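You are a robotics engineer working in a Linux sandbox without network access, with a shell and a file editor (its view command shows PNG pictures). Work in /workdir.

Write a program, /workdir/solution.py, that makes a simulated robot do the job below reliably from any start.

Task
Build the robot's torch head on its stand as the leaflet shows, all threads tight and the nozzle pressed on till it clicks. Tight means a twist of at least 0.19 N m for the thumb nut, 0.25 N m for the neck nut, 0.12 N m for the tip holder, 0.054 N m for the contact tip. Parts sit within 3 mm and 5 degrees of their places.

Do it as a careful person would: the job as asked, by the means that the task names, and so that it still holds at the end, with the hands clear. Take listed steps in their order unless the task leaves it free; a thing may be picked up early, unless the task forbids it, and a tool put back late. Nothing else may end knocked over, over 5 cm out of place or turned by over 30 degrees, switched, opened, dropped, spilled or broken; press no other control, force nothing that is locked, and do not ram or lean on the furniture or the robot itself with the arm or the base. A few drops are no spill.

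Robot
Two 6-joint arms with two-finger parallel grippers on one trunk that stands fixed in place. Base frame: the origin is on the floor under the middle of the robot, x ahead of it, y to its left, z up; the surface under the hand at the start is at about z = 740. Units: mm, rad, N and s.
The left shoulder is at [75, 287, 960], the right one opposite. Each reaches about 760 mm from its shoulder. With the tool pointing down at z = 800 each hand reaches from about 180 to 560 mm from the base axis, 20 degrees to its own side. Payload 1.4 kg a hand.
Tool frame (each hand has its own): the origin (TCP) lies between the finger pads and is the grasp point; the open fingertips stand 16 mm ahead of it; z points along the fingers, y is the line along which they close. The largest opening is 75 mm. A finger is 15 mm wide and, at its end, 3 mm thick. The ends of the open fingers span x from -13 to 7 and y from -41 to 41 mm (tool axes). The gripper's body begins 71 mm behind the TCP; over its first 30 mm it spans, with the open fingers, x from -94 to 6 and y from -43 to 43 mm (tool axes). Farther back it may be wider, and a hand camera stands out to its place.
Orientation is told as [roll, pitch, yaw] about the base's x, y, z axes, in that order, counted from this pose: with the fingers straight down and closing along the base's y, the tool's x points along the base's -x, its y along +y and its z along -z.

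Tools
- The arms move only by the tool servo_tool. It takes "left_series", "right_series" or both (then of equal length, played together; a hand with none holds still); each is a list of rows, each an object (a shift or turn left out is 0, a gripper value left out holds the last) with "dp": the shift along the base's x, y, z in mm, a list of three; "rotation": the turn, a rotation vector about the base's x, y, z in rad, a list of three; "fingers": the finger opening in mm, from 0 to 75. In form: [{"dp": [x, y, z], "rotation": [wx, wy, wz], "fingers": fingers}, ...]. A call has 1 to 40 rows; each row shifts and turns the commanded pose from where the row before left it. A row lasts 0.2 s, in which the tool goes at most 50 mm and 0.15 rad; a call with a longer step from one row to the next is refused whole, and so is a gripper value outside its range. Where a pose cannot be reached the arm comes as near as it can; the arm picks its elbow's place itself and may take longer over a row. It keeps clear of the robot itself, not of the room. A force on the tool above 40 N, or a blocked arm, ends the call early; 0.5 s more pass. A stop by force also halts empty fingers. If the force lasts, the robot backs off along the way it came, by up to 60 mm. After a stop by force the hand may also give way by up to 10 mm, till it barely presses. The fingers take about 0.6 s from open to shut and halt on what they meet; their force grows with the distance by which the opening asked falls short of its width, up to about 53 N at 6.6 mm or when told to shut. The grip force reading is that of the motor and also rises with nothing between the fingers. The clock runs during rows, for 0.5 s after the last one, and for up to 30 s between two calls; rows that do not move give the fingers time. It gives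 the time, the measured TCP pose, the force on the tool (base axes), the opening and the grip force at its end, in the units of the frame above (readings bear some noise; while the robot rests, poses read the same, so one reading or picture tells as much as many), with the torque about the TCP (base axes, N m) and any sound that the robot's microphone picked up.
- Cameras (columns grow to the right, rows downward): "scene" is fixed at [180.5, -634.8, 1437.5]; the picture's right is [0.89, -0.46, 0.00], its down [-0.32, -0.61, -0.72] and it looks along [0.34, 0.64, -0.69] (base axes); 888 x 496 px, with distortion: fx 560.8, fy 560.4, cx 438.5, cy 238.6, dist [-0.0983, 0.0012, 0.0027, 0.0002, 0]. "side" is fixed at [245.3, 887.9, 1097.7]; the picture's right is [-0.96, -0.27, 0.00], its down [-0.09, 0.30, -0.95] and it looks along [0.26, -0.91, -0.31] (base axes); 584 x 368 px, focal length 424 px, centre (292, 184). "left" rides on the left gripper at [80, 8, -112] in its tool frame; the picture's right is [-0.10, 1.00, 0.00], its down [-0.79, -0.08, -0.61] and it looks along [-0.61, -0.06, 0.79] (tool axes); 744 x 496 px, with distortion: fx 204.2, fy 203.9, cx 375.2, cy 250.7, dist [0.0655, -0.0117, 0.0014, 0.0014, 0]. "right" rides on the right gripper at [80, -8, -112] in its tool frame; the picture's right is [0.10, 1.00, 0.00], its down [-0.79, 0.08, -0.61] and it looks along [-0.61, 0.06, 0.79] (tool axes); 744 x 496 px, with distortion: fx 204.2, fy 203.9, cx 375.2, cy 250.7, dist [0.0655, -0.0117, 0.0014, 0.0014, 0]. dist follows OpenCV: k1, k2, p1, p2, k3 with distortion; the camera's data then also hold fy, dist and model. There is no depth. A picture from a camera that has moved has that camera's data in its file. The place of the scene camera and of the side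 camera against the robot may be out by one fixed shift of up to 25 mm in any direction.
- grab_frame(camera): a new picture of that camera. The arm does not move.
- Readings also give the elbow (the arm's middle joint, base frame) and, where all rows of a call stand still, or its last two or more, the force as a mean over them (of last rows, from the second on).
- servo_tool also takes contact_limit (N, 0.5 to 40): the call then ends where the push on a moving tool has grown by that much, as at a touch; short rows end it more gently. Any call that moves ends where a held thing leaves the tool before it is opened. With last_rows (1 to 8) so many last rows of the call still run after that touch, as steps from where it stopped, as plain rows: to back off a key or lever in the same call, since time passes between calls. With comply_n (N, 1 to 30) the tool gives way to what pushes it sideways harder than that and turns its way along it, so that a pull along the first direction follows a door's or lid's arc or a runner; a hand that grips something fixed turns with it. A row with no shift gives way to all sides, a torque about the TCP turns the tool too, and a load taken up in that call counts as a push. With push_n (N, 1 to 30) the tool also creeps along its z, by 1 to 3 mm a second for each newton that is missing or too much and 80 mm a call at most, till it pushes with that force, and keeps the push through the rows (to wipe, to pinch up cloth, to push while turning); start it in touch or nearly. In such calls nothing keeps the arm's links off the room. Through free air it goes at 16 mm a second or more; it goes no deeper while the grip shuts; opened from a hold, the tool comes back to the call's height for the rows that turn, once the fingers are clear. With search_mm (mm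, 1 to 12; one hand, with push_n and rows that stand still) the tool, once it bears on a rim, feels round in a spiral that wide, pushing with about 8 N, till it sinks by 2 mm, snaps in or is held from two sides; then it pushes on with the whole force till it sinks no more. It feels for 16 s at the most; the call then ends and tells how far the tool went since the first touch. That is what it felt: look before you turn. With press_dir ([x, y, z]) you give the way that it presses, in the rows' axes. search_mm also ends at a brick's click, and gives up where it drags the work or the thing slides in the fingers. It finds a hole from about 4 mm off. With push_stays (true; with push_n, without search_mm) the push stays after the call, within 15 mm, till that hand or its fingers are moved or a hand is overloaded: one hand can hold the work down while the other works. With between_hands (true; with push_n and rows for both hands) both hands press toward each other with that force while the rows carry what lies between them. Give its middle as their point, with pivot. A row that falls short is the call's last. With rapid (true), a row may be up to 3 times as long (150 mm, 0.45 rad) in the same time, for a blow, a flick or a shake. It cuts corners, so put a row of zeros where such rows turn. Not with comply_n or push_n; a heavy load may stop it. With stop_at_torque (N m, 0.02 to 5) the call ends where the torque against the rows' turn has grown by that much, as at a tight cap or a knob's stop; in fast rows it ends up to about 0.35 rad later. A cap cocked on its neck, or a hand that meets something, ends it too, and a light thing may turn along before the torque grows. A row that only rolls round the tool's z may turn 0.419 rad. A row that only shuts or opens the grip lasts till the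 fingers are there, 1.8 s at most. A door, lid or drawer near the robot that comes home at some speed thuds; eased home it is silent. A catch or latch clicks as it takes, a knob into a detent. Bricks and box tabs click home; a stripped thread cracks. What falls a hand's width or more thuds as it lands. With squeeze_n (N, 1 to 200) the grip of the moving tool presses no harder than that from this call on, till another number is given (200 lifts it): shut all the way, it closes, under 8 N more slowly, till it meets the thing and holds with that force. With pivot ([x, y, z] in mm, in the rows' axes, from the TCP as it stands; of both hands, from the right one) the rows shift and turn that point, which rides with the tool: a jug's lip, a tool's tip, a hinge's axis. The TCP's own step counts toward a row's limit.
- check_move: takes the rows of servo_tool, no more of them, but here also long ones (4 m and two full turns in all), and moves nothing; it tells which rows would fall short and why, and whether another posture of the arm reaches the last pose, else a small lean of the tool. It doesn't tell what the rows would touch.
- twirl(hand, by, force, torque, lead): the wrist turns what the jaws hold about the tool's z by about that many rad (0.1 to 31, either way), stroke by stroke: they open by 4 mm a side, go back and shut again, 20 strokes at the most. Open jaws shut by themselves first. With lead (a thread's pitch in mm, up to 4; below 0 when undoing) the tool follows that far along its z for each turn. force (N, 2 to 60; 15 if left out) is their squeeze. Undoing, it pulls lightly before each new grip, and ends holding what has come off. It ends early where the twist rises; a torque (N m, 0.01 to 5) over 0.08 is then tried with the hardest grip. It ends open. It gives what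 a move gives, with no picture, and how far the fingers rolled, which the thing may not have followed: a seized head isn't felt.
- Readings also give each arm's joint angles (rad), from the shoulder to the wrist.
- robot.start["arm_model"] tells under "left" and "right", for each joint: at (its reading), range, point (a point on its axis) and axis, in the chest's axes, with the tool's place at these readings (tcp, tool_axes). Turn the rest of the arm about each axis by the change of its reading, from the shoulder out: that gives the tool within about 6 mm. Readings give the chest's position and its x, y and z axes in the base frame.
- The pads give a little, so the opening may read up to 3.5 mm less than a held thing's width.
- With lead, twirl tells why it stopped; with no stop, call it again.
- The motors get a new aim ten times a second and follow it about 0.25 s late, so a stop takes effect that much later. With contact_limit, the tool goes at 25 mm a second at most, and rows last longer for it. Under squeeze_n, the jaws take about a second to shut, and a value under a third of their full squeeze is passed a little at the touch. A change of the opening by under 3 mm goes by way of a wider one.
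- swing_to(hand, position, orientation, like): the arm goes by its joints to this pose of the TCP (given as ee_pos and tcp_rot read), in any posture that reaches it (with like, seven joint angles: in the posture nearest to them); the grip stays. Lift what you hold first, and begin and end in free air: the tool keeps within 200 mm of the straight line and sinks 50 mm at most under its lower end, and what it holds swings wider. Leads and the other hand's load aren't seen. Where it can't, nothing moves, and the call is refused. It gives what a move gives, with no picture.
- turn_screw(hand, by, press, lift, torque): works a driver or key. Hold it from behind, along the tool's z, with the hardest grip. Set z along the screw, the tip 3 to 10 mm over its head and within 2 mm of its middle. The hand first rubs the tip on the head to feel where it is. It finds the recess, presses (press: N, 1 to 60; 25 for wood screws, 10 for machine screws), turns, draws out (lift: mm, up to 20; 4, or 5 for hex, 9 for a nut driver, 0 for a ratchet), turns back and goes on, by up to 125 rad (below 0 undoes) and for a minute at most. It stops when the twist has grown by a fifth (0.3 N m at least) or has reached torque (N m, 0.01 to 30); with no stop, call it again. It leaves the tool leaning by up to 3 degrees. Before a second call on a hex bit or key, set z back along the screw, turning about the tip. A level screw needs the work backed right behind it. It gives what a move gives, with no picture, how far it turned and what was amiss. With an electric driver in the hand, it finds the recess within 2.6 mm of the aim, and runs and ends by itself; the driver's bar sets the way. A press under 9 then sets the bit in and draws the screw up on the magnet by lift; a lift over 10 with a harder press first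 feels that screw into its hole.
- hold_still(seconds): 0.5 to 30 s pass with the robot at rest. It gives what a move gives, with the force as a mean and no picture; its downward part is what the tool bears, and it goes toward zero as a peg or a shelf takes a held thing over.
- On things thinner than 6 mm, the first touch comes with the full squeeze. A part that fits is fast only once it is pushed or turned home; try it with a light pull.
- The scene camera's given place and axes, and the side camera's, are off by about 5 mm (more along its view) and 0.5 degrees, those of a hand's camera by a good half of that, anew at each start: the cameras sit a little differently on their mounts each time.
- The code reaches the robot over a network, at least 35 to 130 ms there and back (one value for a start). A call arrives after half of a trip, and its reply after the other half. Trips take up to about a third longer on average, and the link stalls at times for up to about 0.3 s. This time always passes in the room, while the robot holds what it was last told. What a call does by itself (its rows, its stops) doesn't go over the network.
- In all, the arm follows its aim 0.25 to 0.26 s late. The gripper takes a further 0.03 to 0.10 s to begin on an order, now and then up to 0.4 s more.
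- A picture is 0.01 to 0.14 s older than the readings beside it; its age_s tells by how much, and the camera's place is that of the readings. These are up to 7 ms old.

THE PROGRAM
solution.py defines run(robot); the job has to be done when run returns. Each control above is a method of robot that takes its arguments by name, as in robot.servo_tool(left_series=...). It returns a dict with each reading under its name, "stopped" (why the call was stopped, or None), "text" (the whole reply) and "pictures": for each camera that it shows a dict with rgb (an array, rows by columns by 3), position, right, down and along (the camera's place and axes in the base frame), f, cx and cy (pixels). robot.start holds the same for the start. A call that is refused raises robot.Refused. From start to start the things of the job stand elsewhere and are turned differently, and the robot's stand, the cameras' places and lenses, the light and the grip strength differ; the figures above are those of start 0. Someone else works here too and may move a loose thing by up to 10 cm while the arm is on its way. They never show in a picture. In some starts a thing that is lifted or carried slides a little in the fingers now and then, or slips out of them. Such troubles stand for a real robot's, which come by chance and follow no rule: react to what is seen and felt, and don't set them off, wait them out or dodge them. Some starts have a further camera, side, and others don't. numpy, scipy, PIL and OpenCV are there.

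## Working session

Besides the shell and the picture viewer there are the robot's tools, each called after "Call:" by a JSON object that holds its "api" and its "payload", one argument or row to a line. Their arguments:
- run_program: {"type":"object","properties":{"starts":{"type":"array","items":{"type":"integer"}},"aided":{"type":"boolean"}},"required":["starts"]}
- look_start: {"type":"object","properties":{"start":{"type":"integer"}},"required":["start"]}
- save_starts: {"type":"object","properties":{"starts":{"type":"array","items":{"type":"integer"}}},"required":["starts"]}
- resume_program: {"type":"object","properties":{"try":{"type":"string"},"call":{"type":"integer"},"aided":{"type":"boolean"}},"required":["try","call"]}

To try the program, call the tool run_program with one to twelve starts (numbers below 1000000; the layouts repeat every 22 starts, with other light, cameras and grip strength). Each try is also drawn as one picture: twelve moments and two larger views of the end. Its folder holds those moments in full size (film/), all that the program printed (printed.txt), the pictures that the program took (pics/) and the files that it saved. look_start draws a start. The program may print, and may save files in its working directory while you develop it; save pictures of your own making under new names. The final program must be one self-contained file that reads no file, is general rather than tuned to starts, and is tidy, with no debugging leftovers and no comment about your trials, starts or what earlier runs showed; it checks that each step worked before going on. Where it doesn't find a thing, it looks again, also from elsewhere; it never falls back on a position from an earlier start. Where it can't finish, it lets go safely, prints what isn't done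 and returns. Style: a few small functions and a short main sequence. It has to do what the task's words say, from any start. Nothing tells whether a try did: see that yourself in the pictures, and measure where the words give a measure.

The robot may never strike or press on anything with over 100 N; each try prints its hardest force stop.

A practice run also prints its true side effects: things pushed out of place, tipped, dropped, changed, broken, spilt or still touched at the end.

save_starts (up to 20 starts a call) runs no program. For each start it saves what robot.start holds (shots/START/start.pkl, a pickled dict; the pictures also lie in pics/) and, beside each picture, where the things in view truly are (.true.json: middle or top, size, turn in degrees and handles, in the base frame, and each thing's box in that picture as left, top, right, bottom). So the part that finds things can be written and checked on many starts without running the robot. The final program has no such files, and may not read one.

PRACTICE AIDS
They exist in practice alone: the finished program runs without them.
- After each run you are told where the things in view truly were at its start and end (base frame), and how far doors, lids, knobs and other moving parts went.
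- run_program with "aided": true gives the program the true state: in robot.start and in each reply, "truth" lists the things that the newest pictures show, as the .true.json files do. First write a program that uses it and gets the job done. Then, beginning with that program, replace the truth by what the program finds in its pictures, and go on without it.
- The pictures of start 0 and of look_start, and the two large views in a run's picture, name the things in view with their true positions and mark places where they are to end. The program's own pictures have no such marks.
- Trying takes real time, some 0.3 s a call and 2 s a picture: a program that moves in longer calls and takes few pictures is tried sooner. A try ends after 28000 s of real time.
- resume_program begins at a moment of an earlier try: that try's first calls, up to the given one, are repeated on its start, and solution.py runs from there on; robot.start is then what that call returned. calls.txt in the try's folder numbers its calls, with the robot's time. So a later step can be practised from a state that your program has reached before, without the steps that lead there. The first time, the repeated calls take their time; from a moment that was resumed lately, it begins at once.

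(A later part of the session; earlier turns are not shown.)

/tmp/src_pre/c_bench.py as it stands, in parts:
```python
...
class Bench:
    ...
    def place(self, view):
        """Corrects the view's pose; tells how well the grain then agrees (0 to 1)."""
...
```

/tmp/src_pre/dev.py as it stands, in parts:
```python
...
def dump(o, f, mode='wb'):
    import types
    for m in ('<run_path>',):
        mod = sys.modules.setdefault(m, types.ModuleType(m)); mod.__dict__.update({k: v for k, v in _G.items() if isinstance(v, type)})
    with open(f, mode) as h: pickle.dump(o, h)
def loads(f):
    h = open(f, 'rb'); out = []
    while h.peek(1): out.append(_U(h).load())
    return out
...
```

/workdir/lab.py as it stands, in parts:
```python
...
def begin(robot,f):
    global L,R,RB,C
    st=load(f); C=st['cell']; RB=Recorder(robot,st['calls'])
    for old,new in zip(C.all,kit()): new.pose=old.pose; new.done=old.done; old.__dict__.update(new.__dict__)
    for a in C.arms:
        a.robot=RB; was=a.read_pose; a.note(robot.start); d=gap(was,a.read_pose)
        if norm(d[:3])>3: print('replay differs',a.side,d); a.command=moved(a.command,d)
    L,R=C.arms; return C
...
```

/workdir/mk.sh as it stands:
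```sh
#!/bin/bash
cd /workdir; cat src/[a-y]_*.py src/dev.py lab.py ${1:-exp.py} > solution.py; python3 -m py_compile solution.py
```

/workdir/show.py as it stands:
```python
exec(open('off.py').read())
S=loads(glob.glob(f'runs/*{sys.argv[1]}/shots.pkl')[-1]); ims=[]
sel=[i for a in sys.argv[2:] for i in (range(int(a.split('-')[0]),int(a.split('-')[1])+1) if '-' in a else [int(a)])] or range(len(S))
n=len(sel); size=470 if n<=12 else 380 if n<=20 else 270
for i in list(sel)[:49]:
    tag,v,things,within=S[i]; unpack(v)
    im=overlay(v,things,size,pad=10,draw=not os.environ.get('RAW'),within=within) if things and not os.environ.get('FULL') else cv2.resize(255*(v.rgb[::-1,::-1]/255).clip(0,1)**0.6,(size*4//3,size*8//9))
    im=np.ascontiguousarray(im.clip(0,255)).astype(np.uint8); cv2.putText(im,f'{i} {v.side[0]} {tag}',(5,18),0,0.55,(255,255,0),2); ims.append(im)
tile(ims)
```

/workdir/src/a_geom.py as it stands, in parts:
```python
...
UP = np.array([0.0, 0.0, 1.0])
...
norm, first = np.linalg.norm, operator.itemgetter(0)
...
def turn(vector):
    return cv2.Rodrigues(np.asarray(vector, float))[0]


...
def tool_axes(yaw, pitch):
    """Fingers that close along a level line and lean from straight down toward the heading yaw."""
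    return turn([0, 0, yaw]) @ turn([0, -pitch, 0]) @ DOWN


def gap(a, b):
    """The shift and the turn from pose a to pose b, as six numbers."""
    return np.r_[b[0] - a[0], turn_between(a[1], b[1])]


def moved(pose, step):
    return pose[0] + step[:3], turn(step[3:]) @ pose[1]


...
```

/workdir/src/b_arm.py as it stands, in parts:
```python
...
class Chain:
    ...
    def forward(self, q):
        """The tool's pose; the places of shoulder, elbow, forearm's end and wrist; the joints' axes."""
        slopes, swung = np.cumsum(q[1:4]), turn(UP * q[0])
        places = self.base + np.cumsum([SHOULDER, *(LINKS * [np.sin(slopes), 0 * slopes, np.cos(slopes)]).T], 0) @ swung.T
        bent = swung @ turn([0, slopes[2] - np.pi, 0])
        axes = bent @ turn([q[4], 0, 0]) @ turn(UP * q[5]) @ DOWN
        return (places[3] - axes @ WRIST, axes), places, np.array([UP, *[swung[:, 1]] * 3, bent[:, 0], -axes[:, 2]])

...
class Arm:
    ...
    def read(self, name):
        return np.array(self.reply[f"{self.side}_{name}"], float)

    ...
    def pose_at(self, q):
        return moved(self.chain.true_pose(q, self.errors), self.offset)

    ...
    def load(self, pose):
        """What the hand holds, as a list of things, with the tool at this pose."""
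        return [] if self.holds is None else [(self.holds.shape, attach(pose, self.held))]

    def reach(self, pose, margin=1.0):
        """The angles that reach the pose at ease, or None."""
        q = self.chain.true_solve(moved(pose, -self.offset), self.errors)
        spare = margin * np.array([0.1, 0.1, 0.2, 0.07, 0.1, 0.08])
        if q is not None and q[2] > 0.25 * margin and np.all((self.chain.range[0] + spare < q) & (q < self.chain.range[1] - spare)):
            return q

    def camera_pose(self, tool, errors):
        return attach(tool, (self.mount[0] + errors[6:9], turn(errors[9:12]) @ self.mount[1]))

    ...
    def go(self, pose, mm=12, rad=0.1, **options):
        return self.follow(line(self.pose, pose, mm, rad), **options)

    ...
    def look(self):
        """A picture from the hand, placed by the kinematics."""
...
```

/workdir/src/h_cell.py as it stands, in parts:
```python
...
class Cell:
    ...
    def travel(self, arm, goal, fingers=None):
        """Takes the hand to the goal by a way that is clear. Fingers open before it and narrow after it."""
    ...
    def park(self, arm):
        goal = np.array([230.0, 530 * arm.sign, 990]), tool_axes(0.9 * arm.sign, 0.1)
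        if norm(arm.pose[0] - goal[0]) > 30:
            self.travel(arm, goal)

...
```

```bash
cd /workdir && cat > t57.py <<'EOF'
exec(open('off.py').read())
rows=[]
for d in sorted(glob.glob('runs/05[01]_*'))+sorted(glob.glob('runs/04[789]_*')):
    try: C=load(sorted(glob.glob(f'{d}/st_*.pkl'))[0])['cell']; S=loads(f'{d}/shots.pkl')
    except Exception as e: continue
    for i,(tag,v,things,within) in enumerate(S):
        if tag not in('spot','measure','survey') or np.degrees(v.q[2])>75: continue
        a=C.arms[v.side!='left']; a.offset=np.zeros(6); pred=a.camera_pose(a.pose_at(v.q),a.errors); g=gap(pred,v.pose)
        out=turn(UP*v.q[0])[:,0]; pl=a.chain.forward(v.q)[1]; ax=(pl[2]-pl[0])/norm(pl[2]-pl[0])
        rows.append((np.degrees(v.q[2]),getattr(v,'agreement',1),g[:3]@ax,g[2],np.degrees(v.q[1]),np.degrees(v.q[5]),d[5:],i,np.degrees(a.errors[2]),a.errors[12]))
rows.sort()
for r in rows:
    if r[0]<36: print(*[round(float(x),2) if not isinstance(x,(str,int)) else x for x in r])
R=np.array([r[:6] for r in rows])
for lo in range(35,75,5):
    m=(R[:,0]>=lo)&(R[:,0]<lo+5)&(R[:,1]>.4); print(lo,m.sum(),R[m,2].mean().round(2),R[m,2].std().round(2),R[m,3].mean().round(2))
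EOF
python3 t57.py; sed -n 208,214p runs/051_start126/calls.txt | cut -c1-300; ls runs/051_start126/pics | head -3
```

```text
11.63 0.09 0.0 0.0 90.68 -86.66 051_start126 86 -1.87 -0.71
15.35 0.19 0.0 0.0 88.97 -86.76 050_start104 19 -1.48 -0.74
15.54 0.7 -1.54 -1.12 87.71 -80.49 047_start97 19 -0.06 -0.15
15.57 0.16 0.0 0.0 89.05 -86.77 051_start126 67 -1.87 -0.71
15.78 0.69 -0.25 -0.85 89.67 -85.66 049_start9 19 0.0 -0.17
15.89 0.75 -0.84 -0.0 87.37 -81.34 047_start53 19 -0.27 -0.22
16.11 0.7 -1.02 -0.13 88.3 -86.6 049_start31 19 -0.15 -0.2
17.19 0.7 -0.28 -0.55 86.93 -81.42 047_start31 19 -0.12 -0.18
17.45 0.75 -0.44 -1.74 90.01 -86.95 049_start75 19 -0.05 -0.16
18.23 0.56 -1.61 -0.91 79.11 -66.71 051_start124 39 0.21 0.57
18.29 0.18 0.0 0.0 87.59 88.92 051_start126 105 -1.87 -0.71
18.5 0.72 -7.07 -0.59 79.54 -15.68 051_start129 19 -0.63 -0.86
18.87 0.7 0.02 -0.26 89.79 -85.61 050_start9 19 -0.11 -0.18
19.61 0.69 -0.52 0.04 85.66 -80.84 047_start9 19 -0.05 -0.18
19.68 0.79 0.65 -0.59 88.18 -82.01 047_start75 19 -0.0 -0.18
19.85 0.71 0.65 -0.44 89.31 -86.19 050_start31 19 0.02 -0.17
20.45 0.94 -2.3 -1.19 53.69 26.85 050_start104 39 -1.48 -0.74
20.58 0.58 -0.05 -0.92 77.18 -66.5 051_start124 38 0.21 0.57
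21.09 0.67 -5.4 0.02 79.53 -15.68 051_start129 20 -0.63 -0.86
22.13 0.67 -0.43 -1.61 75.24 -65.79 051_start124 37 0.21 0.57
23.57 0.78 -4.59 -0.54 75.84 -15.24 051_start129 18 -0.63 -0.86
23.65 0.9 -0.49 0.24 53.03 49.43 051_start130 38 -0.05 0.22
23.66 1 -0.17 0.28 52.9 47.68 051_start125 17 0.08 -0.08
23.83 0.67 0.37 -1.13 86.86 -86.66 048_start31 20 -0.09 -0.18
24.05 0.91 -0.58 0.0 52.85 49.31 050_start20 38 -0.06 0.21
24.09 0.71 1.09 -2.27 80.89 -85.5 049_start9 23 0.0 -0.17
24.27 0.94 -0.96 -0.25 50.6 26.74 050_start104 20 -1.48 -0.74
24.65 1 -0.63 0.26 52.6 47.65 051_start120 17 -0.18 0.53
24.65 1 -1.21 -0.09 52.48 47.54 049_start75 17 -0.93 0.16
24.66 0.71 -8.05 1.78 82.2 -88.46 050_start104 38 -1.48 -0.74
24.79 1 -1.08 -0.16 52.44 47.45 047_start75 17 -0.81 0.18
24.97 1 -0.38 0.55 52.47 47.19 051_start122 17 -0.21 0.44
24.99 1 0.06 0.18 52.25 -47.74 051_start128 8 0.28 -0.29
25.04 1 0.34 0.83 52.38 47.79 047_start104 17 -0.33 0.73
25.05 1 -1.35 -0.8 52.32 -47.78 051_start126 8 -1.87 -0.71
25.06 1 -0.21 -0.01 52.35 47.72 051_start121 17 0.13 0.05
25.09 1 -0.31 0.08 52.35 -47.52 047_start31 8 -0.12 -0.18
25.09 1 0.1 0.33 52.37 -47.85 051_start122 8 0.11 -0.44
25.19 1 0.03 0.39 52.29 47.39 051_start129 17 0.04 0.86
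25.2 0.89 -0.43 -0.99 52.81 -44.66 050_start9 29 -0.11 -0.18
25.22 1 -0.99 0.17 52.25 47.41 049_start9 17 -0.92 0.17
25.22 0.91 -2.05 -0.84 52.99 48.8 051_start124 36 -2.15 -0.57
25.32 1 -0.3 0.17 52.13 -47.63 047_start53 8 -0.27 -0.22
25.37 0.74 1.91 -1.0 86.14 -86.56 048_start75 20 0.2 -0.17
25.4 1 -1.07 0.15 52.15 47.58 048_start75 17 -0.77 0.17
25.41 0.94 0.41 0.25 52.5 48.76 051_start127 38 0.11 -0.2
25.49 1 -0.11 0.18 52.13 47.8 051_start127 17 0.11 -0.2
25.52 1 -1.26 -0.69 52.62 47.58 047_start53 17 -0.62 0.22
25.52 1 -0.01 0.32 52.1 -47.65 050_start9 8 -0.11 -0.18
25.57 1 0.13 0.54 52.08 47.8 050_start104 17 -0.14 0.74
25.6 1 -0.98 0.22 52.04 47.54 047_start97 17 -0.79 0.15
25.67 1 -0.21 0.21 52.0 -47.65 049_start75 8 -0.05 -0.16
25.71 1 -0.4 0.15 52.16 -47.56 048_start31 8 -0.09 -0.18
25.71 1 -1.05 -0.32 51.99 47.39 050_start9 17 -0.74 0.18
25.71 1 -0.1 0.13 51.91 -47.77 051_start130 8 0.0 -0.22
25.74 1 -0.28 -0.17 51.88 47.77 051_start123 16 0.12 -0.29
25.74 1 0.31 0.27 52.15 47.69 048_start104 17 -0.1 0.7
25.77 1 -1.05 -0.31 51.96 47.67 047_start9 17 -0.84 0.18
25.78 1 -0.04 0.2 52.05 -47.78 051_start121 8 -0.03 -0.05
25.78 1 -1.13 -0.78 51.88 -47.41 047_start38 8 -1.78 -0.77
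25.79 1 -0.46 -0.06 52.04 -47.59 049_start31 8 -0.15 -0.2
25.79 0.88 -0.13 0.23 52.12 -47.45 050_start20 28 0.08 -0.21
25.85 1 -0.42 -0.12 52.49 47.77 050_start20 17 -0.06 0.21
25.9 1 -0.41 -0.03 51.88 -47.52 048_start75 8 0.2 -0.17
25.91 1 -0.79 0.21 51.93 47.67 048_start9 17 -0.74 0.19
25.97 1 -0.46 -0.39 52.15 -47.65 050_start31 8 0.02 -0.17
26.03 1 -0.48 -0.13 51.94 -47.32 047_start75 8 -0.0 -0.18
26.03 0.9 0.03 0.19 52.29 45.5 050_start104 55 -0.14 0.74
26.06 1 0.07 0.18 51.78 47.48 047_start38 17 -0.37 0.77
26.1 1 0.26 0.26 51.93 47.54 049_start104 17 -0.29 0.71
26.16 1 -0.41 -0.37 52.22 -47.66 049_start9 8 0.0 -0.17
26.17 0.89 0.04 0.09 51.91 -47.56 051_start130 28 0.0 -0.22
26.21 1 -0.33 0.22 51.67 -47.77 051_start131 8 0.18 0.46
26.26 0.89 -0.13 0.2 51.94 -44.01 051_start127 29 0.14 0.2
26.3 1 -0.3 -0.08 51.67 -47.82 051_start120 8 -0.36 -0.53
26.3 1 -0.57 -0.53 52.28 -47.57 048_start9 8 -0.15 -0.19
26.42 1 -0.35 0.14 51.62 -47.37 047_start97 8 -0.06 -0.15
26.46 1 -0.44 -0.13 51.62 47.67 051_start130 17 -0.05 0.22
26.46 1 -0.48 -0.16 51.94 -47.81 047_start9 8 -0.05 -0.18
26.48 1 -0.34 0.13 51.98 48.0 051_start128 17 0.03 0.29
26.48 1 0.29 -0.08 51.65 -47.6 051_start124 8 0.21 0.57
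26.52 1 -0.6 -0.38 51.64 -47.65 051_start129 8 -0.63 -0.86
26.53 1 -1.64 -0.67 51.61 47.83 051_start124 17 -2.15 -0.57
26.63 1 -0.27 -0.12 51.49 47.66 051_start131 17 -0.22 -0.46
26.64 0.91 -0.92 0.26 51.3 47.39 050_start31 39 -0.61 0.17
26.7 1 -1.08 -0.5 51.52 -47.52 047_start104 8 -1.92 -0.73
26.71 0.91 -1.84 -0.7 51.82 -46.97 050_start104 27 -1.48 -0.74
26.75 1 -0.49 -0.81 51.79 -47.41 051_start125 8 0.35 0.08
26.78 0.71 -6.79 0.7 83.17 -82.6 047_start38 19 -1.78 -0.77
26.8 1 -1.0 0.31 51.31 47.51 047_start31 17 -0.78 0.18
26.81 1 -0.07 0.04 51.37 -47.59 050_start20 8 0.08 -0.21
26.82 0.9 0.17 0.21 51.66 -49.03 051_start121 27 -0.03 -0.05
26.84 1 -0.12 -0.14 51.55 -47.43 051_start127 8 0.14 0.2
26.86 0.68 -6.72 1.72 83.06 -82.65 047_start104 19 -1.92 -0.73
26.89 0.88 0.37 -0.24 51.69 -47.66 051_start128 27 0.28 -0.29
26.92 1 -1.04 -0.08 51.32 47.63 050_start31 17 -0.61 0.17
27.01 1 -1.11 -0.53 51.28 -47.63 048_start104 8 -1.61 -0.7
27.06 0.89 -0.61 -0.46 51.86 -45.26 050_start31 29 0.02 -0.17
27.07 1 -1.14 -0.55 51.27 -47.58 050_start104 8 -1.48 -0.74
27.15 0.9 -1.76 -0.62 51.67 -46.65 050_start104 46 -1.48 -0.74
27.2 0.91 0.16 0.58 51.53 45.76 050_start104 36 -0.14 0.74
27.21 1 -0.24 -0.44 51.8 47.55 051_start126 17 -0.23 0.71
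27.23 0.95 -0.29 0.14 49.59 26.76 051_start126 127 -1.87 -0.71
27.23 0.7 0.24 -0.62 83.79 -86.46 048_start31 19 -0.09 -0.18
27.26 0.92 -0.58 0.47 51.1 47.16 050_start9 39 -0.74 0.18
27.32 1 -1.26 -0.78 51.43 -47.68 049_start104 8 -1.63 -0.71
27.38 1 -1.16 -0.1 51.05 47.64 049_start31 17 -0.49 0.2
27.45 1 -0.61 -0.15 51.13 -47.37 051_start123 8 0.14 0.29
27.57 1 -0.99 -0.29 51.03 47.6 048_start31 17 -0.52 0.18
27.58 0.9 0.19 0.52 51.51 46.69 051_start126 143 -0.23 0.71
27.58 0.9 0.25 -0.4 51.49 -49.36 051_start124 28 0.21 0.57
27.59 0.9 0.39 0.47 51.44 46.77 051_start126 182 -0.23 0.71
27.65 0.9 -0.24 0.57 51.08 49.79 051_start128 37 0.03 0.29
27.68 1 0.11 0.09 48.26 -25.81 049_start75 9 -0.93 0.16
27.88 0.79 2.04 -0.83 83.34 -86.55 048_start75 19 0.2 -0.17
28.07 0.89 -0.95 -0.21 51.55 -46.83 051_start126 134 -1.87 -0.71
28.15 0.93 -0.04 -0.66 51.32 47.1 051_start121 36 0.13 0.05
28.62 1 -0.0 0.19 47.76 -25.75 051_start127 9 0.11 -0.2
28.65 1 0.07 0.5 47.88 -25.69 047_start53 9 -0.62 0.22
28.68 1 0.03 0.45 47.73 -26.16 051_start120 9 -0.18 0.53
28.71 1 -0.01 0.24 47.89 -25.86 051_start122 9 -0.21 0.44
28.83 0.94 0.34 0.81 47.92 24.25 051_start121 19 -0.03 -0.05
28.84 1 -0.19 -0.02 47.7 -25.76 050_start20 9 -0.06 0.21
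28.85 1 0.37 0.97 47.67 25.91 047_start53 0 -0.27 -0.22
28.87 0.95 -0.57 -0.43 47.79 -27.99 050_start104 28 -0.14 0.74
28.95 0.79 0.66 -2.88 79.4 -85.85 049_start75 23 -0.05 -0.16
29.12 1 -0.07 0.17 47.6 -25.79 048_start75 9 -0.77 0.17
29.16 1 0.08 0.39 47.4 -25.82 051_start123 9 0.12 -0.29
29.26 1 0.11 0.29 47.59 26.27 051_start131 0 0.18 0.46
29.28 1 0.02 0.19 47.39 -25.87 047_start9 9 -0.84 0.18
29.28 1 0.25 0.63 47.49 26.08 051_start130 0 0.0 -0.22
29.32 1 0.11 0.34 47.49 25.77 049_start104 0 -1.63 -0.71
29.33 1 0.19 0.27 47.42 25.73 047_start104 0 -1.92 -0.73
29.34 0.93 -0.28 0.31 47.29 -23.99 051_start128 29 0.03 0.29
29.36 0.89 -0.75 -0.19 50.56 -46.52 051_start126 94 -1.87 -0.71
29.36 1 0.18 0.22 47.53 25.63 051_start126 0 -1.87 -0.71
29.37 1 -0.1 -0.14 47.49 -25.68 047_start104 9 -0.33 0.73
29.37 1 -0.06 0.29 47.51 -25.85 051_start124 9 -2.15 -0.57
29.38 0.9 0.45 0.92 50.25 45.86 051_start126 103 -0.23 0.71
29.41 1 0.02 -0.04 47.41 -26.04 051_start130 9 -0.05 0.22
29.42 0.93 0.3 -0.27 48.1 25.78 051_start128 19 0.28 -0.29
29.45 1 -0.11 0.05 47.54 -25.67 047_start75 9 -0.81 0.18
29.47 1 -0.04 0.07 47.48 -25.68 050_start9 9 -0.74 0.18
29.51 1 -0.15 -0.09 47.43 -25.47 050_start104 9 -0.14 0.74
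29.59 1 -0.1 0.14 47.39 -25.68 051_start128 9 0.03 0.29
29.6 0.65 2.7 -1.99 88.15 -87.47 048_start75 23 0.2 -0.17
29.64 1 0.01 -0.01 47.48 -25.7 051_start125 9 0.08 -0.08
29.66 0.88 -0.11 -0.81 44.47 1.24 051_start129 278 -0.63 -0.86
29.71 0.92 -0.46 0.16 47.12 -23.89 050_start20 30 -0.06 0.21
29.72 0.64 0.9 -1.28 84.32 -86.59 048_start31 27 -0.09 -0.18
29.76 1 0.13 0.33 47.3 25.83 050_start104 0 -1.48 -0.74
29.78 0.88 -0.6 -0.29 50.73 -47.3 051_start126 173 -1.87 -0.71
29.8 1 0.42 0.42 47.11 26.4 047_start97 0 -0.06 -0.15
29.81 1 0.08 0.08 47.2 -25.8 047_start38 9 -0.37 0.77
29.83 0.95 0.15 0.35 47.59 26.78 051_start126 87 -1.87 -0.71
29.84 0.71 -4.29 0.93 77.17 -2.64 050_start104 58 -1.48 -0.74
29.86 1 0.29 0.53 47.11 25.87 051_start129 0 -0.63 -0.86
29.87 1 0.07 0.22 47.12 -25.89 048_start9 9 -0.74 0.19
29.88 1 0.0 0.22 47.21 -25.74 049_start9 9 -0.92 0.17
29.93 1 0.46 0.78 47.06 25.61 049_start31 0 -0.15 -0.2
29.94 1 0.49 0.54 47.12 25.83 050_start31 0 0.02 -0.17
29.97 0.92 -0.69 -0.16 50.47 34.51 050_start104 22 -1.48 -0.74
29.98 1 0.11 0.41 47.14 -25.85 049_start31 9 -0.49 0.2
29.98 1 0.24 0.3 47.18 26.25 051_start122 0 0.11 -0.44
30.03 0.89 -0.58 -0.13 49.49 48.4 051_start120 145 -0.18 0.53
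30.05 1 -0.18 -0.2 47.28 -25.58 049_start104 9 -0.29 0.71
30.07 0.94 -0.43 -0.46 47.62 -27.73 050_start104 47 -0.14 0.74
30.12 1 -0.0 -0.05 47.11 -25.6 051_start129 9 0.04 0.86
30.12 0.92 0.17 0.63 47.08 28.85 050_start9 21 -0.11 -0.18
30.15 1 0.44 0.76 46.96 25.61 047_start31 0 -0.12 -0.18
30.16 1 0.47 0.86 47.04 25.81 047_start75 0 -0.0 -0.18
30.19 1 0.16 0.04 47.3 25.82 051_start128 0 0.28 -0.29
30.2 1 0.11 0.13 47.07 -25.89 047_start97 9 -0.79 0.15
30.24 0.93 -0.14 0.12 47.32 26.08 050_start20 20 0.08 -0.21
30.24 1 0.12 0.45 46.92 25.94 050_start20 0 0.08 -0.21
30.24 1 0.3 0.6 46.91 25.98 047_start9 0 -0.05 -0.18
30.24 1 -0.11 -0.1 47.01 -25.76 051_start121 9 0.13 0.05
30.25 0.91 -0.43 0.16 47.3 -24.61 051_start127 30 0.11 -0.2
30.25 1 0.03 0.47 46.99 25.62 051_start127 0 0.14 0.2
30.27 1 -0.04 0.13 47.09 -25.77 048_start31 9 -0.52 0.18
30.33 1 -0.11 -0.08 47.0 -25.7 048_start104 9 -0.1 0.7
30.33 0.66 -4.14 0.88 75.98 -2.85 050_start104 57 -1.48 -0.74
30.36 0.6 0.41 -2.0 76.48 2.72 050_start9 41 -0.11 -0.18
30.37 1 0.18 0.5 46.92 25.84 047_start38 0 -1.78 -0.77
30.38 1 -0.18 -0.34 47.42 -25.73 051_start131 9 -0.22 -0.46
30.39 1 0.21 0.49 46.91 -25.77 047_start31 9 -0.78 0.18
30.4 1 0.12 0.3 46.9 25.81 048_start104 0 -1.61 -0.7
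30.43 0.91 -0.1 -0.05 47.02 -24.22 051_start130 30 -0.05 0.22
30.47 1 0.16 0.27 46.79 26.44 051_start125 0 0.35 0.08
30.51 1 0.17 0.44 46.83 25.89 050_start9 0 -0.11 -0.18
30.53 1 0.42 0.69 46.82 25.86 049_start75 0 -0.05 -0.16
30.55 1 -0.29 -0.22 47.34 -25.71 050_start31 9 -0.61 0.17
30.7 1 0.26 0.42 46.65 25.97 049_start9 0 0.0 -0.17
30.71 1 0.08 0.2 46.81 26.12 051_start123 0 0.14 0.29
30.71 1 0.28 0.19 46.75 25.74 051_start120 0 -0.36 -0.53
30.72 0.94 -0.19 -0.19 47.11 -26.73 051_start126 135 -0.23 0.71
30.75 1 0.29 0.32 46.76 25.87 051_start124 0 0.21 0.57
30.75 1 -0.02 0.05 46.72 -25.7 051_start126 9 -0.23 0.71
30.8 0.95 0.1 0.66 47.48 25.91 051_start126 166 -1.87 -0.71
30.82 1 0.29 0.43 46.75 25.87 048_start9 0 -0.15 -0.19
30.84 1 0.23 0.11 47.08 26.01 051_start121 0 -0.03 -0.05
30.84 0.68 0.93 -1.62 82.07 -86.67 048_start31 26 -0.09 -0.18
30.9 0.93 0.13 -0.12 49.88 -35.6 050_start104 49 -0.14 0.74
30.93 1 0.3 0.56 46.54 25.76 048_start75 0 0.2 -0.17
30.97 0.63 0.83 -0.08 74.03 2.33 050_start9 40 -0.11 -0.18
30.99 1 0.21 0.59 46.57 25.77 048_start31 0 -0.09 -0.18
31.07 1 -0.07 0.13 49.32 33.9 051_start123 2 0.14 0.29
31.11 1 0.3 0.22 49.11 -33.82 051_start123 11 0.12 -0.29
31.13 0.62 1.3 -1.01 76.62 2.88 050_start9 42 -0.11 -0.18
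31.15 1 0.47 0.55 49.34 -33.51 051_start126 11 -0.23 0.71
31.19 0.93 0.18 1.18 46.29 -25.53 050_start31 31 -0.61 0.17
31.21 0.71 1.76 -0.17 76.57 2.05 050_start31 42 0.02 -0.17
31.21 0.86 0.5 0.25 49.37 33.98 050_start20 22 0.08 -0.21
31.25 0.65 1.07 0.17 75.99 2.04 050_start31 41 0.02 -0.17
31.29 0.94 -0.52 -0.22 46.53 -26.03 051_start121 28 0.13 0.05
31.35 1 0.15 0.19 49.07 -33.71 049_start104 11 -0.29 0.71
31.36 1 -0.13 0.12 49.12 -33.53 051_start130 11 -0.05 0.22
31.37 0.92 0.2 0.45 46.59 28.86 051_start127 21 0.14 0.2
31.37 1 0.17 0.19 49.0 33.69 048_start9 2 -0.15 -0.19
31.44 0.94 0.41 0.41 46.55 25.75 051_start130 20 0.0 -0.22
31.44 0.64 1.02 0.19 74.0 1.53 050_start31 40 0.02 -0.17
31.45 1 0.1 0.29 49.07 -33.69 047_start104 11 -0.33 0.73
31.47 0.89 0.46 -0.0 49.17 33.65 051_start130 22 0.0 -0.22
31.56 1 0.32 0.26 48.99 -33.75 050_start104 11 -0.14 0.74
31.57 1 0.34 0.33 48.86 33.75 049_start31 2 -0.15 -0.2
31.58 1 0.41 0.61 49.0 -34.05 051_start131 11 -0.22 -0.46
31.6 1 -0.01 0.34 49.06 -33.84 050_start31 11 -0.61 0.17
31.61 1 -0.51 -0.11 49.21 33.61 047_start38 2 -1.78 -0.77
31.62 0.93 -0.07 0.48 46.19 -25.67 050_start9 31 -0.74 0.18
31.63 1 -0.08 0.28 48.89 -33.71 048_start31 11 -0.52 0.18
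31.66 0.91 0.29 0.07 49.4 33.6 051_start128 21 0.28 -0.29
31.66 0.94 0.04 0.22 46.37 -27.03 051_start126 76 -0.23 0.71
31.72 0.91 -0.31 -0.49 49.23 -31.58 051_start128 31 0.03 0.29
31.74 1 0.4 0.69 48.92 33.7 047_start75 2 -0.0 -0.18
31.77 0.89 0.05 -0.15 49.15 -45.09 051_start126 75 -1.87 -0.71
31.82 1 -0.11 0.19 48.73 -33.91 049_start31 11 -0.49 0.2
31.86 1 0.24 0.37 48.82 33.73 051_start131 2 0.18 0.46
31.88 1 0.0 0.33 48.78 -33.83 047_start75 11 -0.81 0.18
31.88 0.84 1.29 -0.54 69.25 4.01 051_start127 125 0.14 0.2
31.91 1 -0.58 -0.25 49.25 33.9 047_start104 2 -1.92 -0.73
31.91 1 0.09 0.22 48.82 -33.78 047_start38 11 -0.37 0.77
31.92 0.93 0.72 0.79 46.79 24.01 051_start124 20 0.21 0.57
31.93 1 -0.38 0.02 49.04 33.77 051_start126 2 -1.87 -0.71
31.95 1 -0.27 -0.18 48.89 -33.63 051_start125 11 0.08 -0.08
31.95 1 -0.33 -0.33 49.13 -33.56 051_start122 11 -0.21 0.44
31.95 1 0.15 0.12 48.87 33.85 050_start20 2 0.08 -0.21
31.96 1 -0.09 -0.45 49.08 33.57 047_start31 2 -0.12 -0.18
31.97 0.92 -0.33 -0.24 50.18 34.1 050_start104 41 -1.48 -0.74
31.97 1 0.13 0.05 48.92 -33.57 048_start104 11 -0.1 0.7
31.99 1 0.24 0.35 48.67 -33.73 051_start127 11 0.11 -0.2
32.0 1 0.36 0.16 48.84 33.66 047_start53 2 -0.27 -0.22
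32.01 1 -0.36 -0.05 48.93 -33.58 050_start20 11 -0.06 0.21
32.02 1 0.13 0.3 48.77 33.73 048_start75 2 0.2 -0.17
32.07 1 0.27 0.23 48.65 33.88 050_start31 2 0.02 -0.17
32.07 0.6 0.32 -0.75 70.27 81.62 051_start123 211 0.12 -0.29
32.08 0.94 -0.16 0.04 48.99 -32.71 051_start127 32 0.11 -0.2
32.09 1 0.08 0.09 48.77 -33.72 047_start31 11 -0.78 0.18
32.09 1 -0.03 0.09 48.82 -33.6 051_start120 11 -0.18 0.53
32.11 0.93 -0.29 0.01 48.98 -33.98 051_start121 30 0.13 0.05
32.12 1 -0.08 -0.52 49.0 33.95 047_start9 2 -0.05 -0.18
32.13 0.93 -0.06 -0.03 46.79 -24.34 051_start124 29 -2.15 -0.57
32.14 0.62 0.48 -0.36 69.77 -72.68 051_start127 40 0.14 0.2
32.16 1 0.38 0.08 48.61 33.61 048_start31 2 -0.09 -0.18
32.16 0.95 0.45 -0.27 47.43 24.75 051_start126 147 -1.87 -0.71
32.16 1 -0.31 -0.41 49.09 -33.67 047_start53 11 -0.62 0.22
32.17 0.92 -0.62 -0.2 48.7 -32.28 051_start130 32 -0.05 0.22
32.18 1 -0.03 0.16 48.6 33.61 051_start128 2 0.28 -0.29
32.22 1 -0.6 -0.38 48.8 33.82 051_start129 2 -0.63 -0.86
32.23 1 -0.16 0.11 48.64 33.91 051_start120 2 -0.36 -0.53
32.23 0.93 -0.32 0.1 48.54 -32.28 050_start20 32 -0.06 0.21
32.27 1 0.1 -0.14 48.89 33.73 051_start127 2 0.14 0.2
32.27 0.95 0.54 -0.08 46.93 26.08 051_start126 106 -1.87 -0.71
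32.3 1 -0.14 0.33 48.56 -33.83 049_start75 11 -0.93 0.16
32.31 1 0.19 0.25 48.69 33.88 051_start125 2 0.35 0.08
32.35 1 0.05 -0.03 48.65 33.83 051_start130 2 0.0 -0.22
32.35 1 -0.12 0.09 48.48 -33.79 047_start97 11 -0.79 0.15
32.39 0.89 0.32 0.36 48.68 36.63 050_start9 23 -0.11 -0.18
32.4 1 -0.1 0.05 49.06 33.75 049_start104 2 -1.63 -0.71
32.41 1 -0.46 -0.27 49.02 33.89 050_start104 2 -1.48 -0.74
32.44 0.5 0.34 -0.09 71.81 81.49 051_start123 212 0.12 -0.29
32.44 1 0.53 0.5 48.64 33.9 051_start124 2 0.21 0.57
32.47 0.87 0.4 -0.21 42.4 0.78 051_start129 279 -0.63 -0.86
32.48 1 0.04 0.24 48.57 -33.85 050_start9 11 -0.74 0.18
32.48 1 0.21 0.01 48.77 33.64 051_start122 2 0.11 -0.44
32.49 1 -0.07 0.08 48.76 34.15 051_start121 2 -0.03 -0.05
32.53 1 0.11 0.0 48.73 33.84 049_start75 2 -0.05 -0.16
32.53 1 0.14 -0.28 48.91 33.62 049_start9 2 0.0 -0.17
32.57 0.77 -3.52 0.09 71.05 -3.78 050_start104 56 -1.48 -0.74
32.58 1 -0.43 -0.21 48.92 33.93 048_start104 2 -1.61 -0.7
32.61 0.9 0.72 0.87 45.71 26.25 051_start120 127 -0.36 -0.53
32.61 1 0.08 0.3 48.41 -33.53 051_start129 11 0.04 0.86
32.69 0.93 -0.67 -0.27 48.31 -33.63 050_start31 33 -0.61 0.17
32.72 1 -0.21 -0.46 48.72 -33.67 051_start121 11 0.13 0.05
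32.74 1 -0.17 -0.1 48.42 -33.79 048_start9 11 -0.74 0.19
32.79 1 -0.19 -0.37 48.67 33.58 050_start9 2 -0.11 -0.18
32.79 0.93 0.46 0.4 45.84 27.87 050_start31 21 0.02 -0.17
32.85 1 -0.18 0.05 48.37 -33.73 047_start9 11 -0.84 0.18
32.95 0.88 0.28 -0.17 48.7 32.56 051_start121 21 -0.03 -0.05
32.98 1 -0.03 0.21 48.16 33.53 047_start97 2 -0.06 -0.15
32.98 0.78 1.84 -0.58 72.84 -0.21 051_start130 81 0.0 -0.22
33.0 0.93 0.28 0.07 48.91 -36.09 050_start104 30 -0.14 0.74
33.07 1 0.15 0.15 48.29 -33.39 051_start128 11 0.03 0.29
33.08 0.92 -1.27 -0.26 49.1 -32.26 051_start124 31 -2.15 -0.57
33.15 0.88 0.51 -0.47 48.65 37.1 051_start127 23 0.14 0.2
33.19 0.66 0.39 -1.19 65.95 43.73 051_start130 197 0.0 -0.22
33.2 0.94 0.16 0.42 45.55 -24.78 051_start126 191 -0.23 0.71
33.2 0.94 -0.21 -0.0 45.67 -26.57 051_start129 172 0.04 0.86
33.23 0.92 0.29 0.01 48.8 -34.8 051_start126 137 -0.23 0.71
33.25 0.89 -0.42 -0.39 48.14 50.67 051_start125 124 0.08 -0.08
33.28 1 -0.78 -0.62 48.52 -33.9 051_start124 11 -2.15 -0.57
33.28 1 -0.26 -0.39 48.51 -33.74 048_start75 11 -0.77 0.17
33.3 1 -0.16 -0.04 48.1 -33.73 049_start9 11 -0.92 0.17
33.33 0.88 -0.03 0.04 47.02 40.35 050_start104 25 -1.48 -0.74
33.34 0.74 1.98 -0.68 71.92 -0.21 051_start130 80 0.0 -0.22
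33.43 0.88 0.08 0.06 48.66 -45.92 051_start126 190 -1.87 -0.71
33.55 0.93 -0.92 -0.67 48.37 -33.76 050_start9 33 -0.74 0.18
33.57 0.91 0.02 0.58 48.15 47.97 051_start126 199 -0.23 0.71
33.59 0.85 -0.14 -0.6 41.47 -0.91 051_start124 290 0.21 0.57
33.64 0.89 0.33 0.8 48.16 45.09 051_start126 124 -0.23 0.71
33.65 0.4 -0.18 -0.13 71.9 81.53 051_start123 213 0.12 -0.29
33.65 0.94 0.04 0.12 45.29 -27.61 051_start126 95 -0.23 0.71
33.66 0.89 0.71 0.42 48.31 35.58 050_start31 23 0.02 -0.17
33.7 0.94 0.18 -0.04 45.42 -26.4 051_start126 174 -0.23 0.71
33.72 0.79 1.45 -0.99 69.73 0.15 051_start130 79 0.0 -0.22
33.88 0.56 0.98 -0.82 69.91 -72.89 051_start127 41 0.14 0.2
34.02 1 -0.16 0.15 45.99 -39.71 051_start120 15 -0.18 0.53
34.09 0.67 0.38 -0.11 67.76 -71.89 051_start127 39 0.14 0.2
34.15 0.94 0.36 0.41 45.06 24.59 051_start125 106 0.35 0.08
34.16 1 0.11 0.28 45.94 -39.44 050_start20 15 -0.06 0.21
34.17 1 -0.17 0.22 45.94 39.3 051_start131 6 0.18 0.46
34.26 1 -0.26 0.22 46.15 -39.48 047_start31 15 -0.78 0.18
34.27 0.8 -1.12 -0.78 47.49 -47.07 051_start120 135 -0.36 -0.53
34.3 1 -0.27 0.09 45.82 39.47 049_start104 6 -1.63 -0.71
34.3 0.89 -0.04 0.4 46.17 39.9 050_start20 26 0.08 -0.21
34.31 1 -0.08 0.25 45.89 39.36 050_start104 6 -1.48 -0.74
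34.34 1 -0.08 0.51 45.95 -39.56 047_start97 15 -0.79 0.15
34.41 0.9 0.71 0.06 48.08 31.83 051_start124 22 0.21 0.57
34.46 0.85 -0.2 0.38 47.22 -47.89 051_start125 114 0.35 0.08
34.48 0.9 -0.6 -0.25 48.72 34.48 051_start126 129 -1.87 -0.71
34.48 0.89 0.26 0.34 47.8 45.73 051_start126 165 -0.23 0.71
34.5 1 -0.02 -0.09 45.83 -39.6 051_start123 15 0.12 -0.29
34.52 0.72 1.4 -0.59 71.76 3.98 051_start127 127 0.14 0.2
34.54 0.72 1.42 -0.73 70.68 3.92 051_start127 126 0.14 0.2
34.57 1 -0.28 0.05 45.91 -39.52 051_start128 15 0.03 0.29
34.59 1 0.05 0.21 45.82 39.55 051_start127 6 0.14 0.2
34.6 0.9 -0.41 -0.14 48.3 34.29 051_start126 89 -1.87 -0.71
34.61 1 -0.04 0.25 45.87 39.38 047_start53 6 -0.27 -0.22
34.63 1 -0.17 0.21 45.8 -39.54 051_start127 15 0.11 -0.2
34.69 0.91 -0.01 0.51 47.33 46.33 051_start126 84 -0.23 0.71
34.7 1 -0.03 0.23 45.82 39.56 047_start31 6 -0.12 -0.18
34.73 1 0.08 0.56 45.79 -39.62 050_start9 15 -0.74 0.18
34.73 1 -0.32 -0.04 45.85 -39.7 051_start122 15 -0.21 0.44
34.75 0.9 -0.29 0.07 45.83 -37.84 051_start128 35 0.03 0.29
34.77 1 -0.08 0.37 45.76 39.56 049_start9 6 0.0 -0.17
34.77 1 -0.04 0.17 45.71 39.34 050_start9 6 -0.11 -0.18
34.8 1 -0.03 0.44 45.78 -39.36 047_start53 15 -0.62 0.22
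34.83 1 -0.08 0.4 45.6 -39.44 051_start129 15 0.04 0.86
34.89 1 -0.08 -0.08 45.65 39.59 047_start104 6 -1.92 -0.73
34.89 1 0.3 0.46 45.61 39.85 050_start20 6 0.08 -0.21
34.89 0.94 0.64 0.6 44.8 27.18 051_start126 68 -1.87 -0.71
34.91 1 -0.17 0.33 45.59 39.44 048_start9 6 -0.15 -0.19
34.95 1 -0.02 0.29 45.6 -39.41 048_start31 15 -0.52 0.18
34.95 1 -0.04 0.42 45.7 -39.19 047_start38 15 -0.37 0.77
34.97 1 0.18 0.64 45.6 -39.67 050_start31 15 -0.61 0.17
34.98 1 -0.01 0.18 45.79 39.6 051_start130 6 0.0 -0.22
35.03 1 -0.1 0.5 45.57 39.77 051_start122 6 0.11 -0.44
35.04 1 -0.07 0.1 45.47 39.46 048_start104 6 -1.61 -0.7
35.04 1 0.02 0.58 45.65 -39.31 049_start75 15 -0.93 0.16
35.04 1 0.01 0.4 45.68 39.58 049_start75 6 -0.05 -0.16
35.04 1 0.01 0.33 45.54 -39.47 051_start121 15 0.13 0.05
35.06 0.87 -0.07 -0.29 40.05 -0.64 051_start121 280 -0.03 -0.05
35.09 1 0.09 0.12 45.78 -39.53 050_start104 15 -0.14 0.74
35.1 1 0.15 0.41 45.54 -39.22 051_start126 15 -0.23 0.71
35.12 1 -0.02 0.41 45.59 -39.61 047_start75 15 -0.81 0.18
35.13 1 -0.28 0.36 45.55 -39.7 051_start131 15 -0.22 -0.46
35.14 0.9 -0.22 -0.09 48.36 33.53 051_start126 168 -1.87 -0.71
35.16 1 0.02 0.3 45.51 -39.31 049_start104 15 -0.29 0.71
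35.17 1 -0.05 0.21 45.53 39.39 051_start126 6 -1.87 -0.71
35.21 1 -0.03 -0.12 45.47 39.94 051_start121 6 -0.03 -0.05
35.22 1 0.15 0.02 45.66 -39.56 047_start104 15 -0.33 0.73
35.24 0.92 0.24 -0.04 47.73 -34.77 051_start126 176 -0.23 0.71
35.27 1 -0.11 0.22 45.49 -39.48 048_start9 15 -0.74 0.19
35.29 1 -0.08 0.05 45.43 39.55 047_start38 6 -1.78 -0.77
35.3 0.89 0.04 0.2 45.61 43.18 051_start127 27 0.14 0.2
35.3 1 -0.01 0.6 45.5 39.63 050_start31 6 0.02 -0.17
35.32 0.89 -0.37 0.35 45.41 -39.83 050_start9 37 -0.74 0.18
35.32 0.86 -0.13 0.03 40.06 -0.89 051_start124 291 0.21 0.57
35.32 1 0.04 0.01 45.48 39.45 051_start129 6 -0.63 -0.86
35.34 0.92 0.25 -0.1 47.43 -35.87 051_start126 97 -0.23 0.71
35.35 1 0.17 0.88 45.33 -39.58 048_start75 15 -0.77 0.17
35.37 1 0.21 0.45 45.35 39.76 048_start75 6 0.2 -0.17
35.38 1 -0.05 0.25 45.25 -39.64 051_start130 15 -0.05 0.22
35.39 1 -0.18 0.28 45.48 -39.32 051_start125 15 0.08 -0.08
35.41 0.91 0.39 0.51 45.77 -41.72 050_start104 34 -0.14 0.74
35.43 0.91 -0.24 0.14 46.13 -38.43 051_start124 34 -2.15 -0.57
35.44 0.88 0.17 0.15 46.11 40.31 050_start104 44 -1.48 -0.74
35.44 0.91 -0.21 -0.16 45.84 -39.93 051_start121 34 0.13 0.05
35.44 0.88 -0.08 0.03 45.6 39.3 051_start130 26 0.0 -0.22
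35.48 1 0.06 0.7 45.36 39.72 051_start125 6 0.35 0.08
35.49 1 0.15 0.66 45.3 39.56 051_start124 6 0.21 0.57
35.5 1 0.05 0.27 45.36 39.54 049_start31 6 -0.15 -0.2
35.51 0.92 0.21 0.39 46.74 45.82 051_start129 180 0.04 0.86
35.51 1 -0.05 0.19 45.48 39.48 047_start9 6 -0.05 -0.18
35.53 1 -0.31 -0.31 45.65 39.45 047_start97 6 -0.06 -0.15
35.54 1 -0.21 -0.23 45.54 39.5 051_start128 6 0.28 -0.29
35.55 0.87 0.26 0.19 45.83 37.98 051_start124 26 0.21 0.57
35.58 1 0.08 0.03 45.47 -39.34 048_start104 15 -0.1 0.7
35.59 0.8 -0.04 0.03 46.54 34.11 051_start120 129 -0.36 -0.53
35.64 1 0.21 0.64 45.29 -39.53 047_start9 15 -0.84 0.18
35.66 1 -0.03 0.02 45.66 39.47 047_start75 6 -0.0 -0.18
35.68 1 -0.05 0.27 45.35 -39.4 049_start31 15 -0.49 0.2
35.68 0.63 0.58 -1.39 66.19 43.6 051_start130 198 0.0 -0.22
35.69 0.9 -0.39 -0.31 45.4 -37.72 050_start20 36 -0.06 0.21
35.7 1 -0.16 0.01 45.32 -39.44 051_start124 15 -2.15 -0.57
35.77 0.9 -0.37 0.34 45.45 -38.51 051_start127 36 0.11 -0.2
35.84 1 -0.08 0.4 45.18 39.55 051_start120 6 -0.36 -0.53
35.93 1 -0.06 0.04 45.23 39.66 051_start123 6 0.14 0.29
35.95 1 -0.31 -0.1 45.64 39.49 048_start31 6 -0.09 -0.18
35 107 0.14 0.49 0.1
40 178 0.08 0.73 -0.25
45 144 -0.25 0.94 -0.53
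50 106 -0.06 0.8 -0.62
55 107 -0.74 0.99 -0.36
60 129 -0.61 0.8 -0.84
65 221 -0.4 0.76 -0.84
70 333 -0.2 0.68 -0.72
208 408.8 s servo_tool
209 408.9 s grab_frame
210 411.3 s servo_tool
211 412.7 s servo_tool
212 412.8 s grab_frame
213 414.2 s servo_tool
214 415.2 s servo_tool
000_left.json
000_left.png
000_right.json
```

```bash
cd /workdir && cat exp_drag.py; grep "state 0" runs/050_start104/log.txt; cat > exp_st.py <<'EOF'
def run(robot):
    begin(robot,'/workdir/runs/050_start104/st_0.pkl'); a=L
    C.park(R); out=turn(UP*0.35)[:,0]; axes=tool_axes(0.35,1.06)@turn(UP*-1.57)
    at=lambda r,z=800:(np.r_[(a.chain.base+r*out)[:2],z],axes)
    C.travel(a,at(600,830),fingers=0); off=np.zeros(6); rows=[]
    for r in [600,640,670,690,700,705,710,715,720,725,730,735,725,710,690,640]:
        a.offset=np.zeros(6)
        if a.reach(at(r),0) is None: print(r,'no'); continue
        st=a.go(at(r),wait=6)
        v=a.look(); pred=v.pose; v.pose=moved(pred,off)
        for _ in range(3): ag=C.bench.place(v)
        off=gap(pred,v.pose); j=a.read('joint angles')
        rows.append((a.reply,v.q,off,pred))
        print(r,st and st[:20],round(ag,2),'q',np.degrees(v.q[1:4]).round(1),'read',np.degrees(j[[1,3,4]]).round(1),'gap',round(off[:3]@out,1),round(off[2],1),np.degrees(off[3:]).round(1),'elbow',(a.read('elbow')-a.chain.forward(v.q)[1][1]).round(0))
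    dump((rows,robot.start['chest position']),'rows.pkl')
EOF
./mk.sh exp_st.py
```

```text
def run(robot):
    global RB,C
    RB=Recorder(robot); C=Cell(RB)
    try:
        survey(C); keep(0)
        far=lambda p: min(norm(p.pose[0][:2]-a.chain.base[:2]) for a in C.arms)
        part=max(C.parts[2:4],key=far)
        if far(part)<705: part=C.parts[0]
        Cell.next_part=property(lambda c:part)
        say('PART',part.name,part.pose[0],heading(part.pose),far(part))
        for k in range(2):
            try: arm=fetch(C,part); set_down(C,arm,free_places(C,part)); break
            except Trouble as e: say('TROUBLE',e); recover(C,0)
    except Exception: print(traceback.format_exc()[-700:]); say(traceback.format_exc())
   40   146 state 0 calls 40 cpu 32 MB 241
```

Call:
{"api": "resume_program", "payload": {
  "try": "050_start104",
  "call": 40
}}

```text
start 104: the program ran to its end; ended at 185 s after 37 calls; force stops 0; side effects: none; picture: runs/052_start104/film.png
truly, at the start (base frame, mm): insulating plate middle [429.0, 226.0, 745.0], turned -87.0 degrees; torch body middle [618.0, 66.0, 766.0], turned 141.0 degrees; rubber boot middle [510.0, 433.0, 755.0], turned -27.0 degrees; torch neck middle [570.0, -205.0, 808.0], turned -90.0 degrees; wire liner middle [570.0, -265.0, 768.0], turned -90.0 degrees; insulator sleeve middle [395.0, -155.0, 747.0], turned 56.0 degrees; gas diffuser middle [571.0, -63.0, 746.0], turned 98.0 degrees; thumb nut middle [753.0, 214.0, 749.0], turned -18.0 degrees; thumb nut middle [624.0, 351.0, 749.0], turned 79.0 degrees; neck nut middle [393.0, 42.0, 749.0], turned -117.0 degrees; tip holder middle [408.0, -234.0, 758.0], turned 163.0 degrees; contact tip middle [570.0, -320.0, 791.0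], turned -90.0 degrees; gas nozzle middle [317.0, -77.0, 777.0], turned 124.0 degrees
truly, at the end (base frame, mm): insulating plate middle [429.0, 226.0, 745.0], turned -87.0 degrees; torch body middle [618.0, 66.0, 766.0], turned 141.0 degrees; rubber boot middle [510.0, 433.0, 755.0], turned -27.0 degrees; torch neck middle [570.0, -205.0, 808.0], turned -90.0 degrees; wire liner middle [570.0, -265.0, 768.0], turned -90.0 degrees; insulator sleeve middle [395.0, -155.0, 747.0], turned 56.0 degrees; gas diffuser middle [571.0, -63.0, 746.0], turned 98.0 degrees; thumb nut middle [753.0, 214.0, 749.0], turned -18.0 degrees; thumb nut middle [624.0, 351.0, 749.0], turned 79.0 degrees; neck nut middle [393.0, 42.0, 749.0], turned -117.0 degrees; tip holder middle [408.0, -234.0, 758.0], turned 163.0 degrees; contact tip middle [570.0, -320.0, 791.0], turned -90.0 degrees; gas nozzle middle [317.0, -77.0, 777.0], turned 124.0 degrees
replay differs right [-1.4   0.5  -2.8   0.    0.01 -0.01]
600 None 0.71 q [ 54.3  87.9 -17.4] read [ 54.3 101.6 -31.1] gap -2.8 3.1 [-0.  -0.2 -0.1] elbow [1. 3. 2.]
640 None 0.72 q [60.1 74.1 -9.8] read [ 60.1  87.8 -23.5] gap -2.2 2.8 [ 0.  -0.3  0. ] elbow [ 0. -0. -1.]
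670 None 0.73 q [65.6 61.9 -3.4] read [ 65.6  75.7 -17.2] gap -2.0 2.4 [-0.  -0.3 -0.1] elbow [ 1. -0. -0.]
690 None 0.71 q [70.  52.5  1.6] read [ 69.9  66.4 -12.2] gap -2.3 2.4 [-0.1 -0.2 -0.1] elbow [ 1. -1. -2.]
700 None 0.74 q [72.5 47.   4.6] read [72.5 60.8 -9.2] gap -2.1 1.8 [-0.1 -0.3 -0.1] elbow [-0. -1.  1.]
705 None 0.74 q [73.7 44.2  6.1] read [73.7 58.  -7.7] gap -2.4 1.7 [-0.1 -0.3 -0.1] elbow [-1. -1.  1.]
710 None 0.74 q [75.4 40.8  7.9] read [75.4 54.7 -6. ] gap -2.8 1.7 [-0.1 -0.3 -0.2] elbow [-1. -1.  2.]
715 None 0.74 q [76.8 37.9  9.5] read [76.9 51.5 -4.3] gap -2.7 1.7 [-0.2 -0.3 -0.2] elbow [-2. -1. -2.]
720 None 0.73 q [78.6 34.2 11.2] read [78.6 48.  -2.6] gap -3.3 1.8 [-0.2 -0.3 -0.1] elbow [1. 1. 1.]
725 None 0.75 q [80.7 29.4 13.7] read [80.7 43.1  0. ] gap -4.1 1.7 [-0.  -0.3 -0.2] elbow [ 1. -5.  2.]
730 None 0.75 q [83.3 24.1 16.6] read [83.2 37.8  2.8] gap -6.1 1.9 [-0.  -0.3 -0.1] elbow [ 1. -1.  1.]
735 None 0.7 q [87.1 17.3 20.8] read [87.1 31.2  7. ] gap -11.9 0.7 [-0.2 -0.1 -0.1] elbow [ 1. -2. -3.]
725 None 0.76 q [80.3 29.6 13.4] read [80.2 43.7 -0.5] gap -4.4 1.5 [-0.  -0.2 -0.1] elbow [ 0. -0.  2.]
710 None 0.72 q [75.4 41.4  8.2] read [75.4 55.2 -5.6] gap -2.9 -0.1 [-0.2 -0.1 -0.2] elbow [ 0. -1. -1.]
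690 None 0.68 q [70.1 52.6  2.3] read [ 70.1  66.3 -11.5] gap -2.4 1.3 [-0.2  0.1 -0.2] elbow [-1. -1. -1.]
640 None 0.71 q [60.3 74.  -9.4] read [ 60.3  87.8 -23.2] gap -2.7 1.4 [-0.1 -0.1 -0.1] elbow [ 1. -1.  1.]
```

```bash
cd /workdir; grep -h "drag left\|drag right" runs/05[01]_*/log.txt | cut -c1-60 | tr '\n' ';'; python3 show.py 051_start126 125 126 144 145 146
```

```text
   40   172 drag left 53.58 1.06 20.8;   92   425 drag left 50.78 1.0 20.8;   40   150 drag left 43.74 0.45 7;   39   169 drag left 57.58 1.18 20.8;   39   171 drag left 57.81 1.18 20.8;   44   210 drag left 49.79 0.6 7;  205   464 drag left 53.27 1.06 20.8;  254   599 drag left 55.3 1.03 20.8;  307   740 drag left 54.51 1.06 20.8;  361   982 drag left 51.7 1.0 20.8;  474  1314 drag left inf 0.45 20.8;  518  1517 drag left inf 0.45 20.8;  562  1704 drag left inf 0.45 20.8;   44   167 drag left 43.74 0.45 7;   44   196 drag left 43.72 0.45 7;
```

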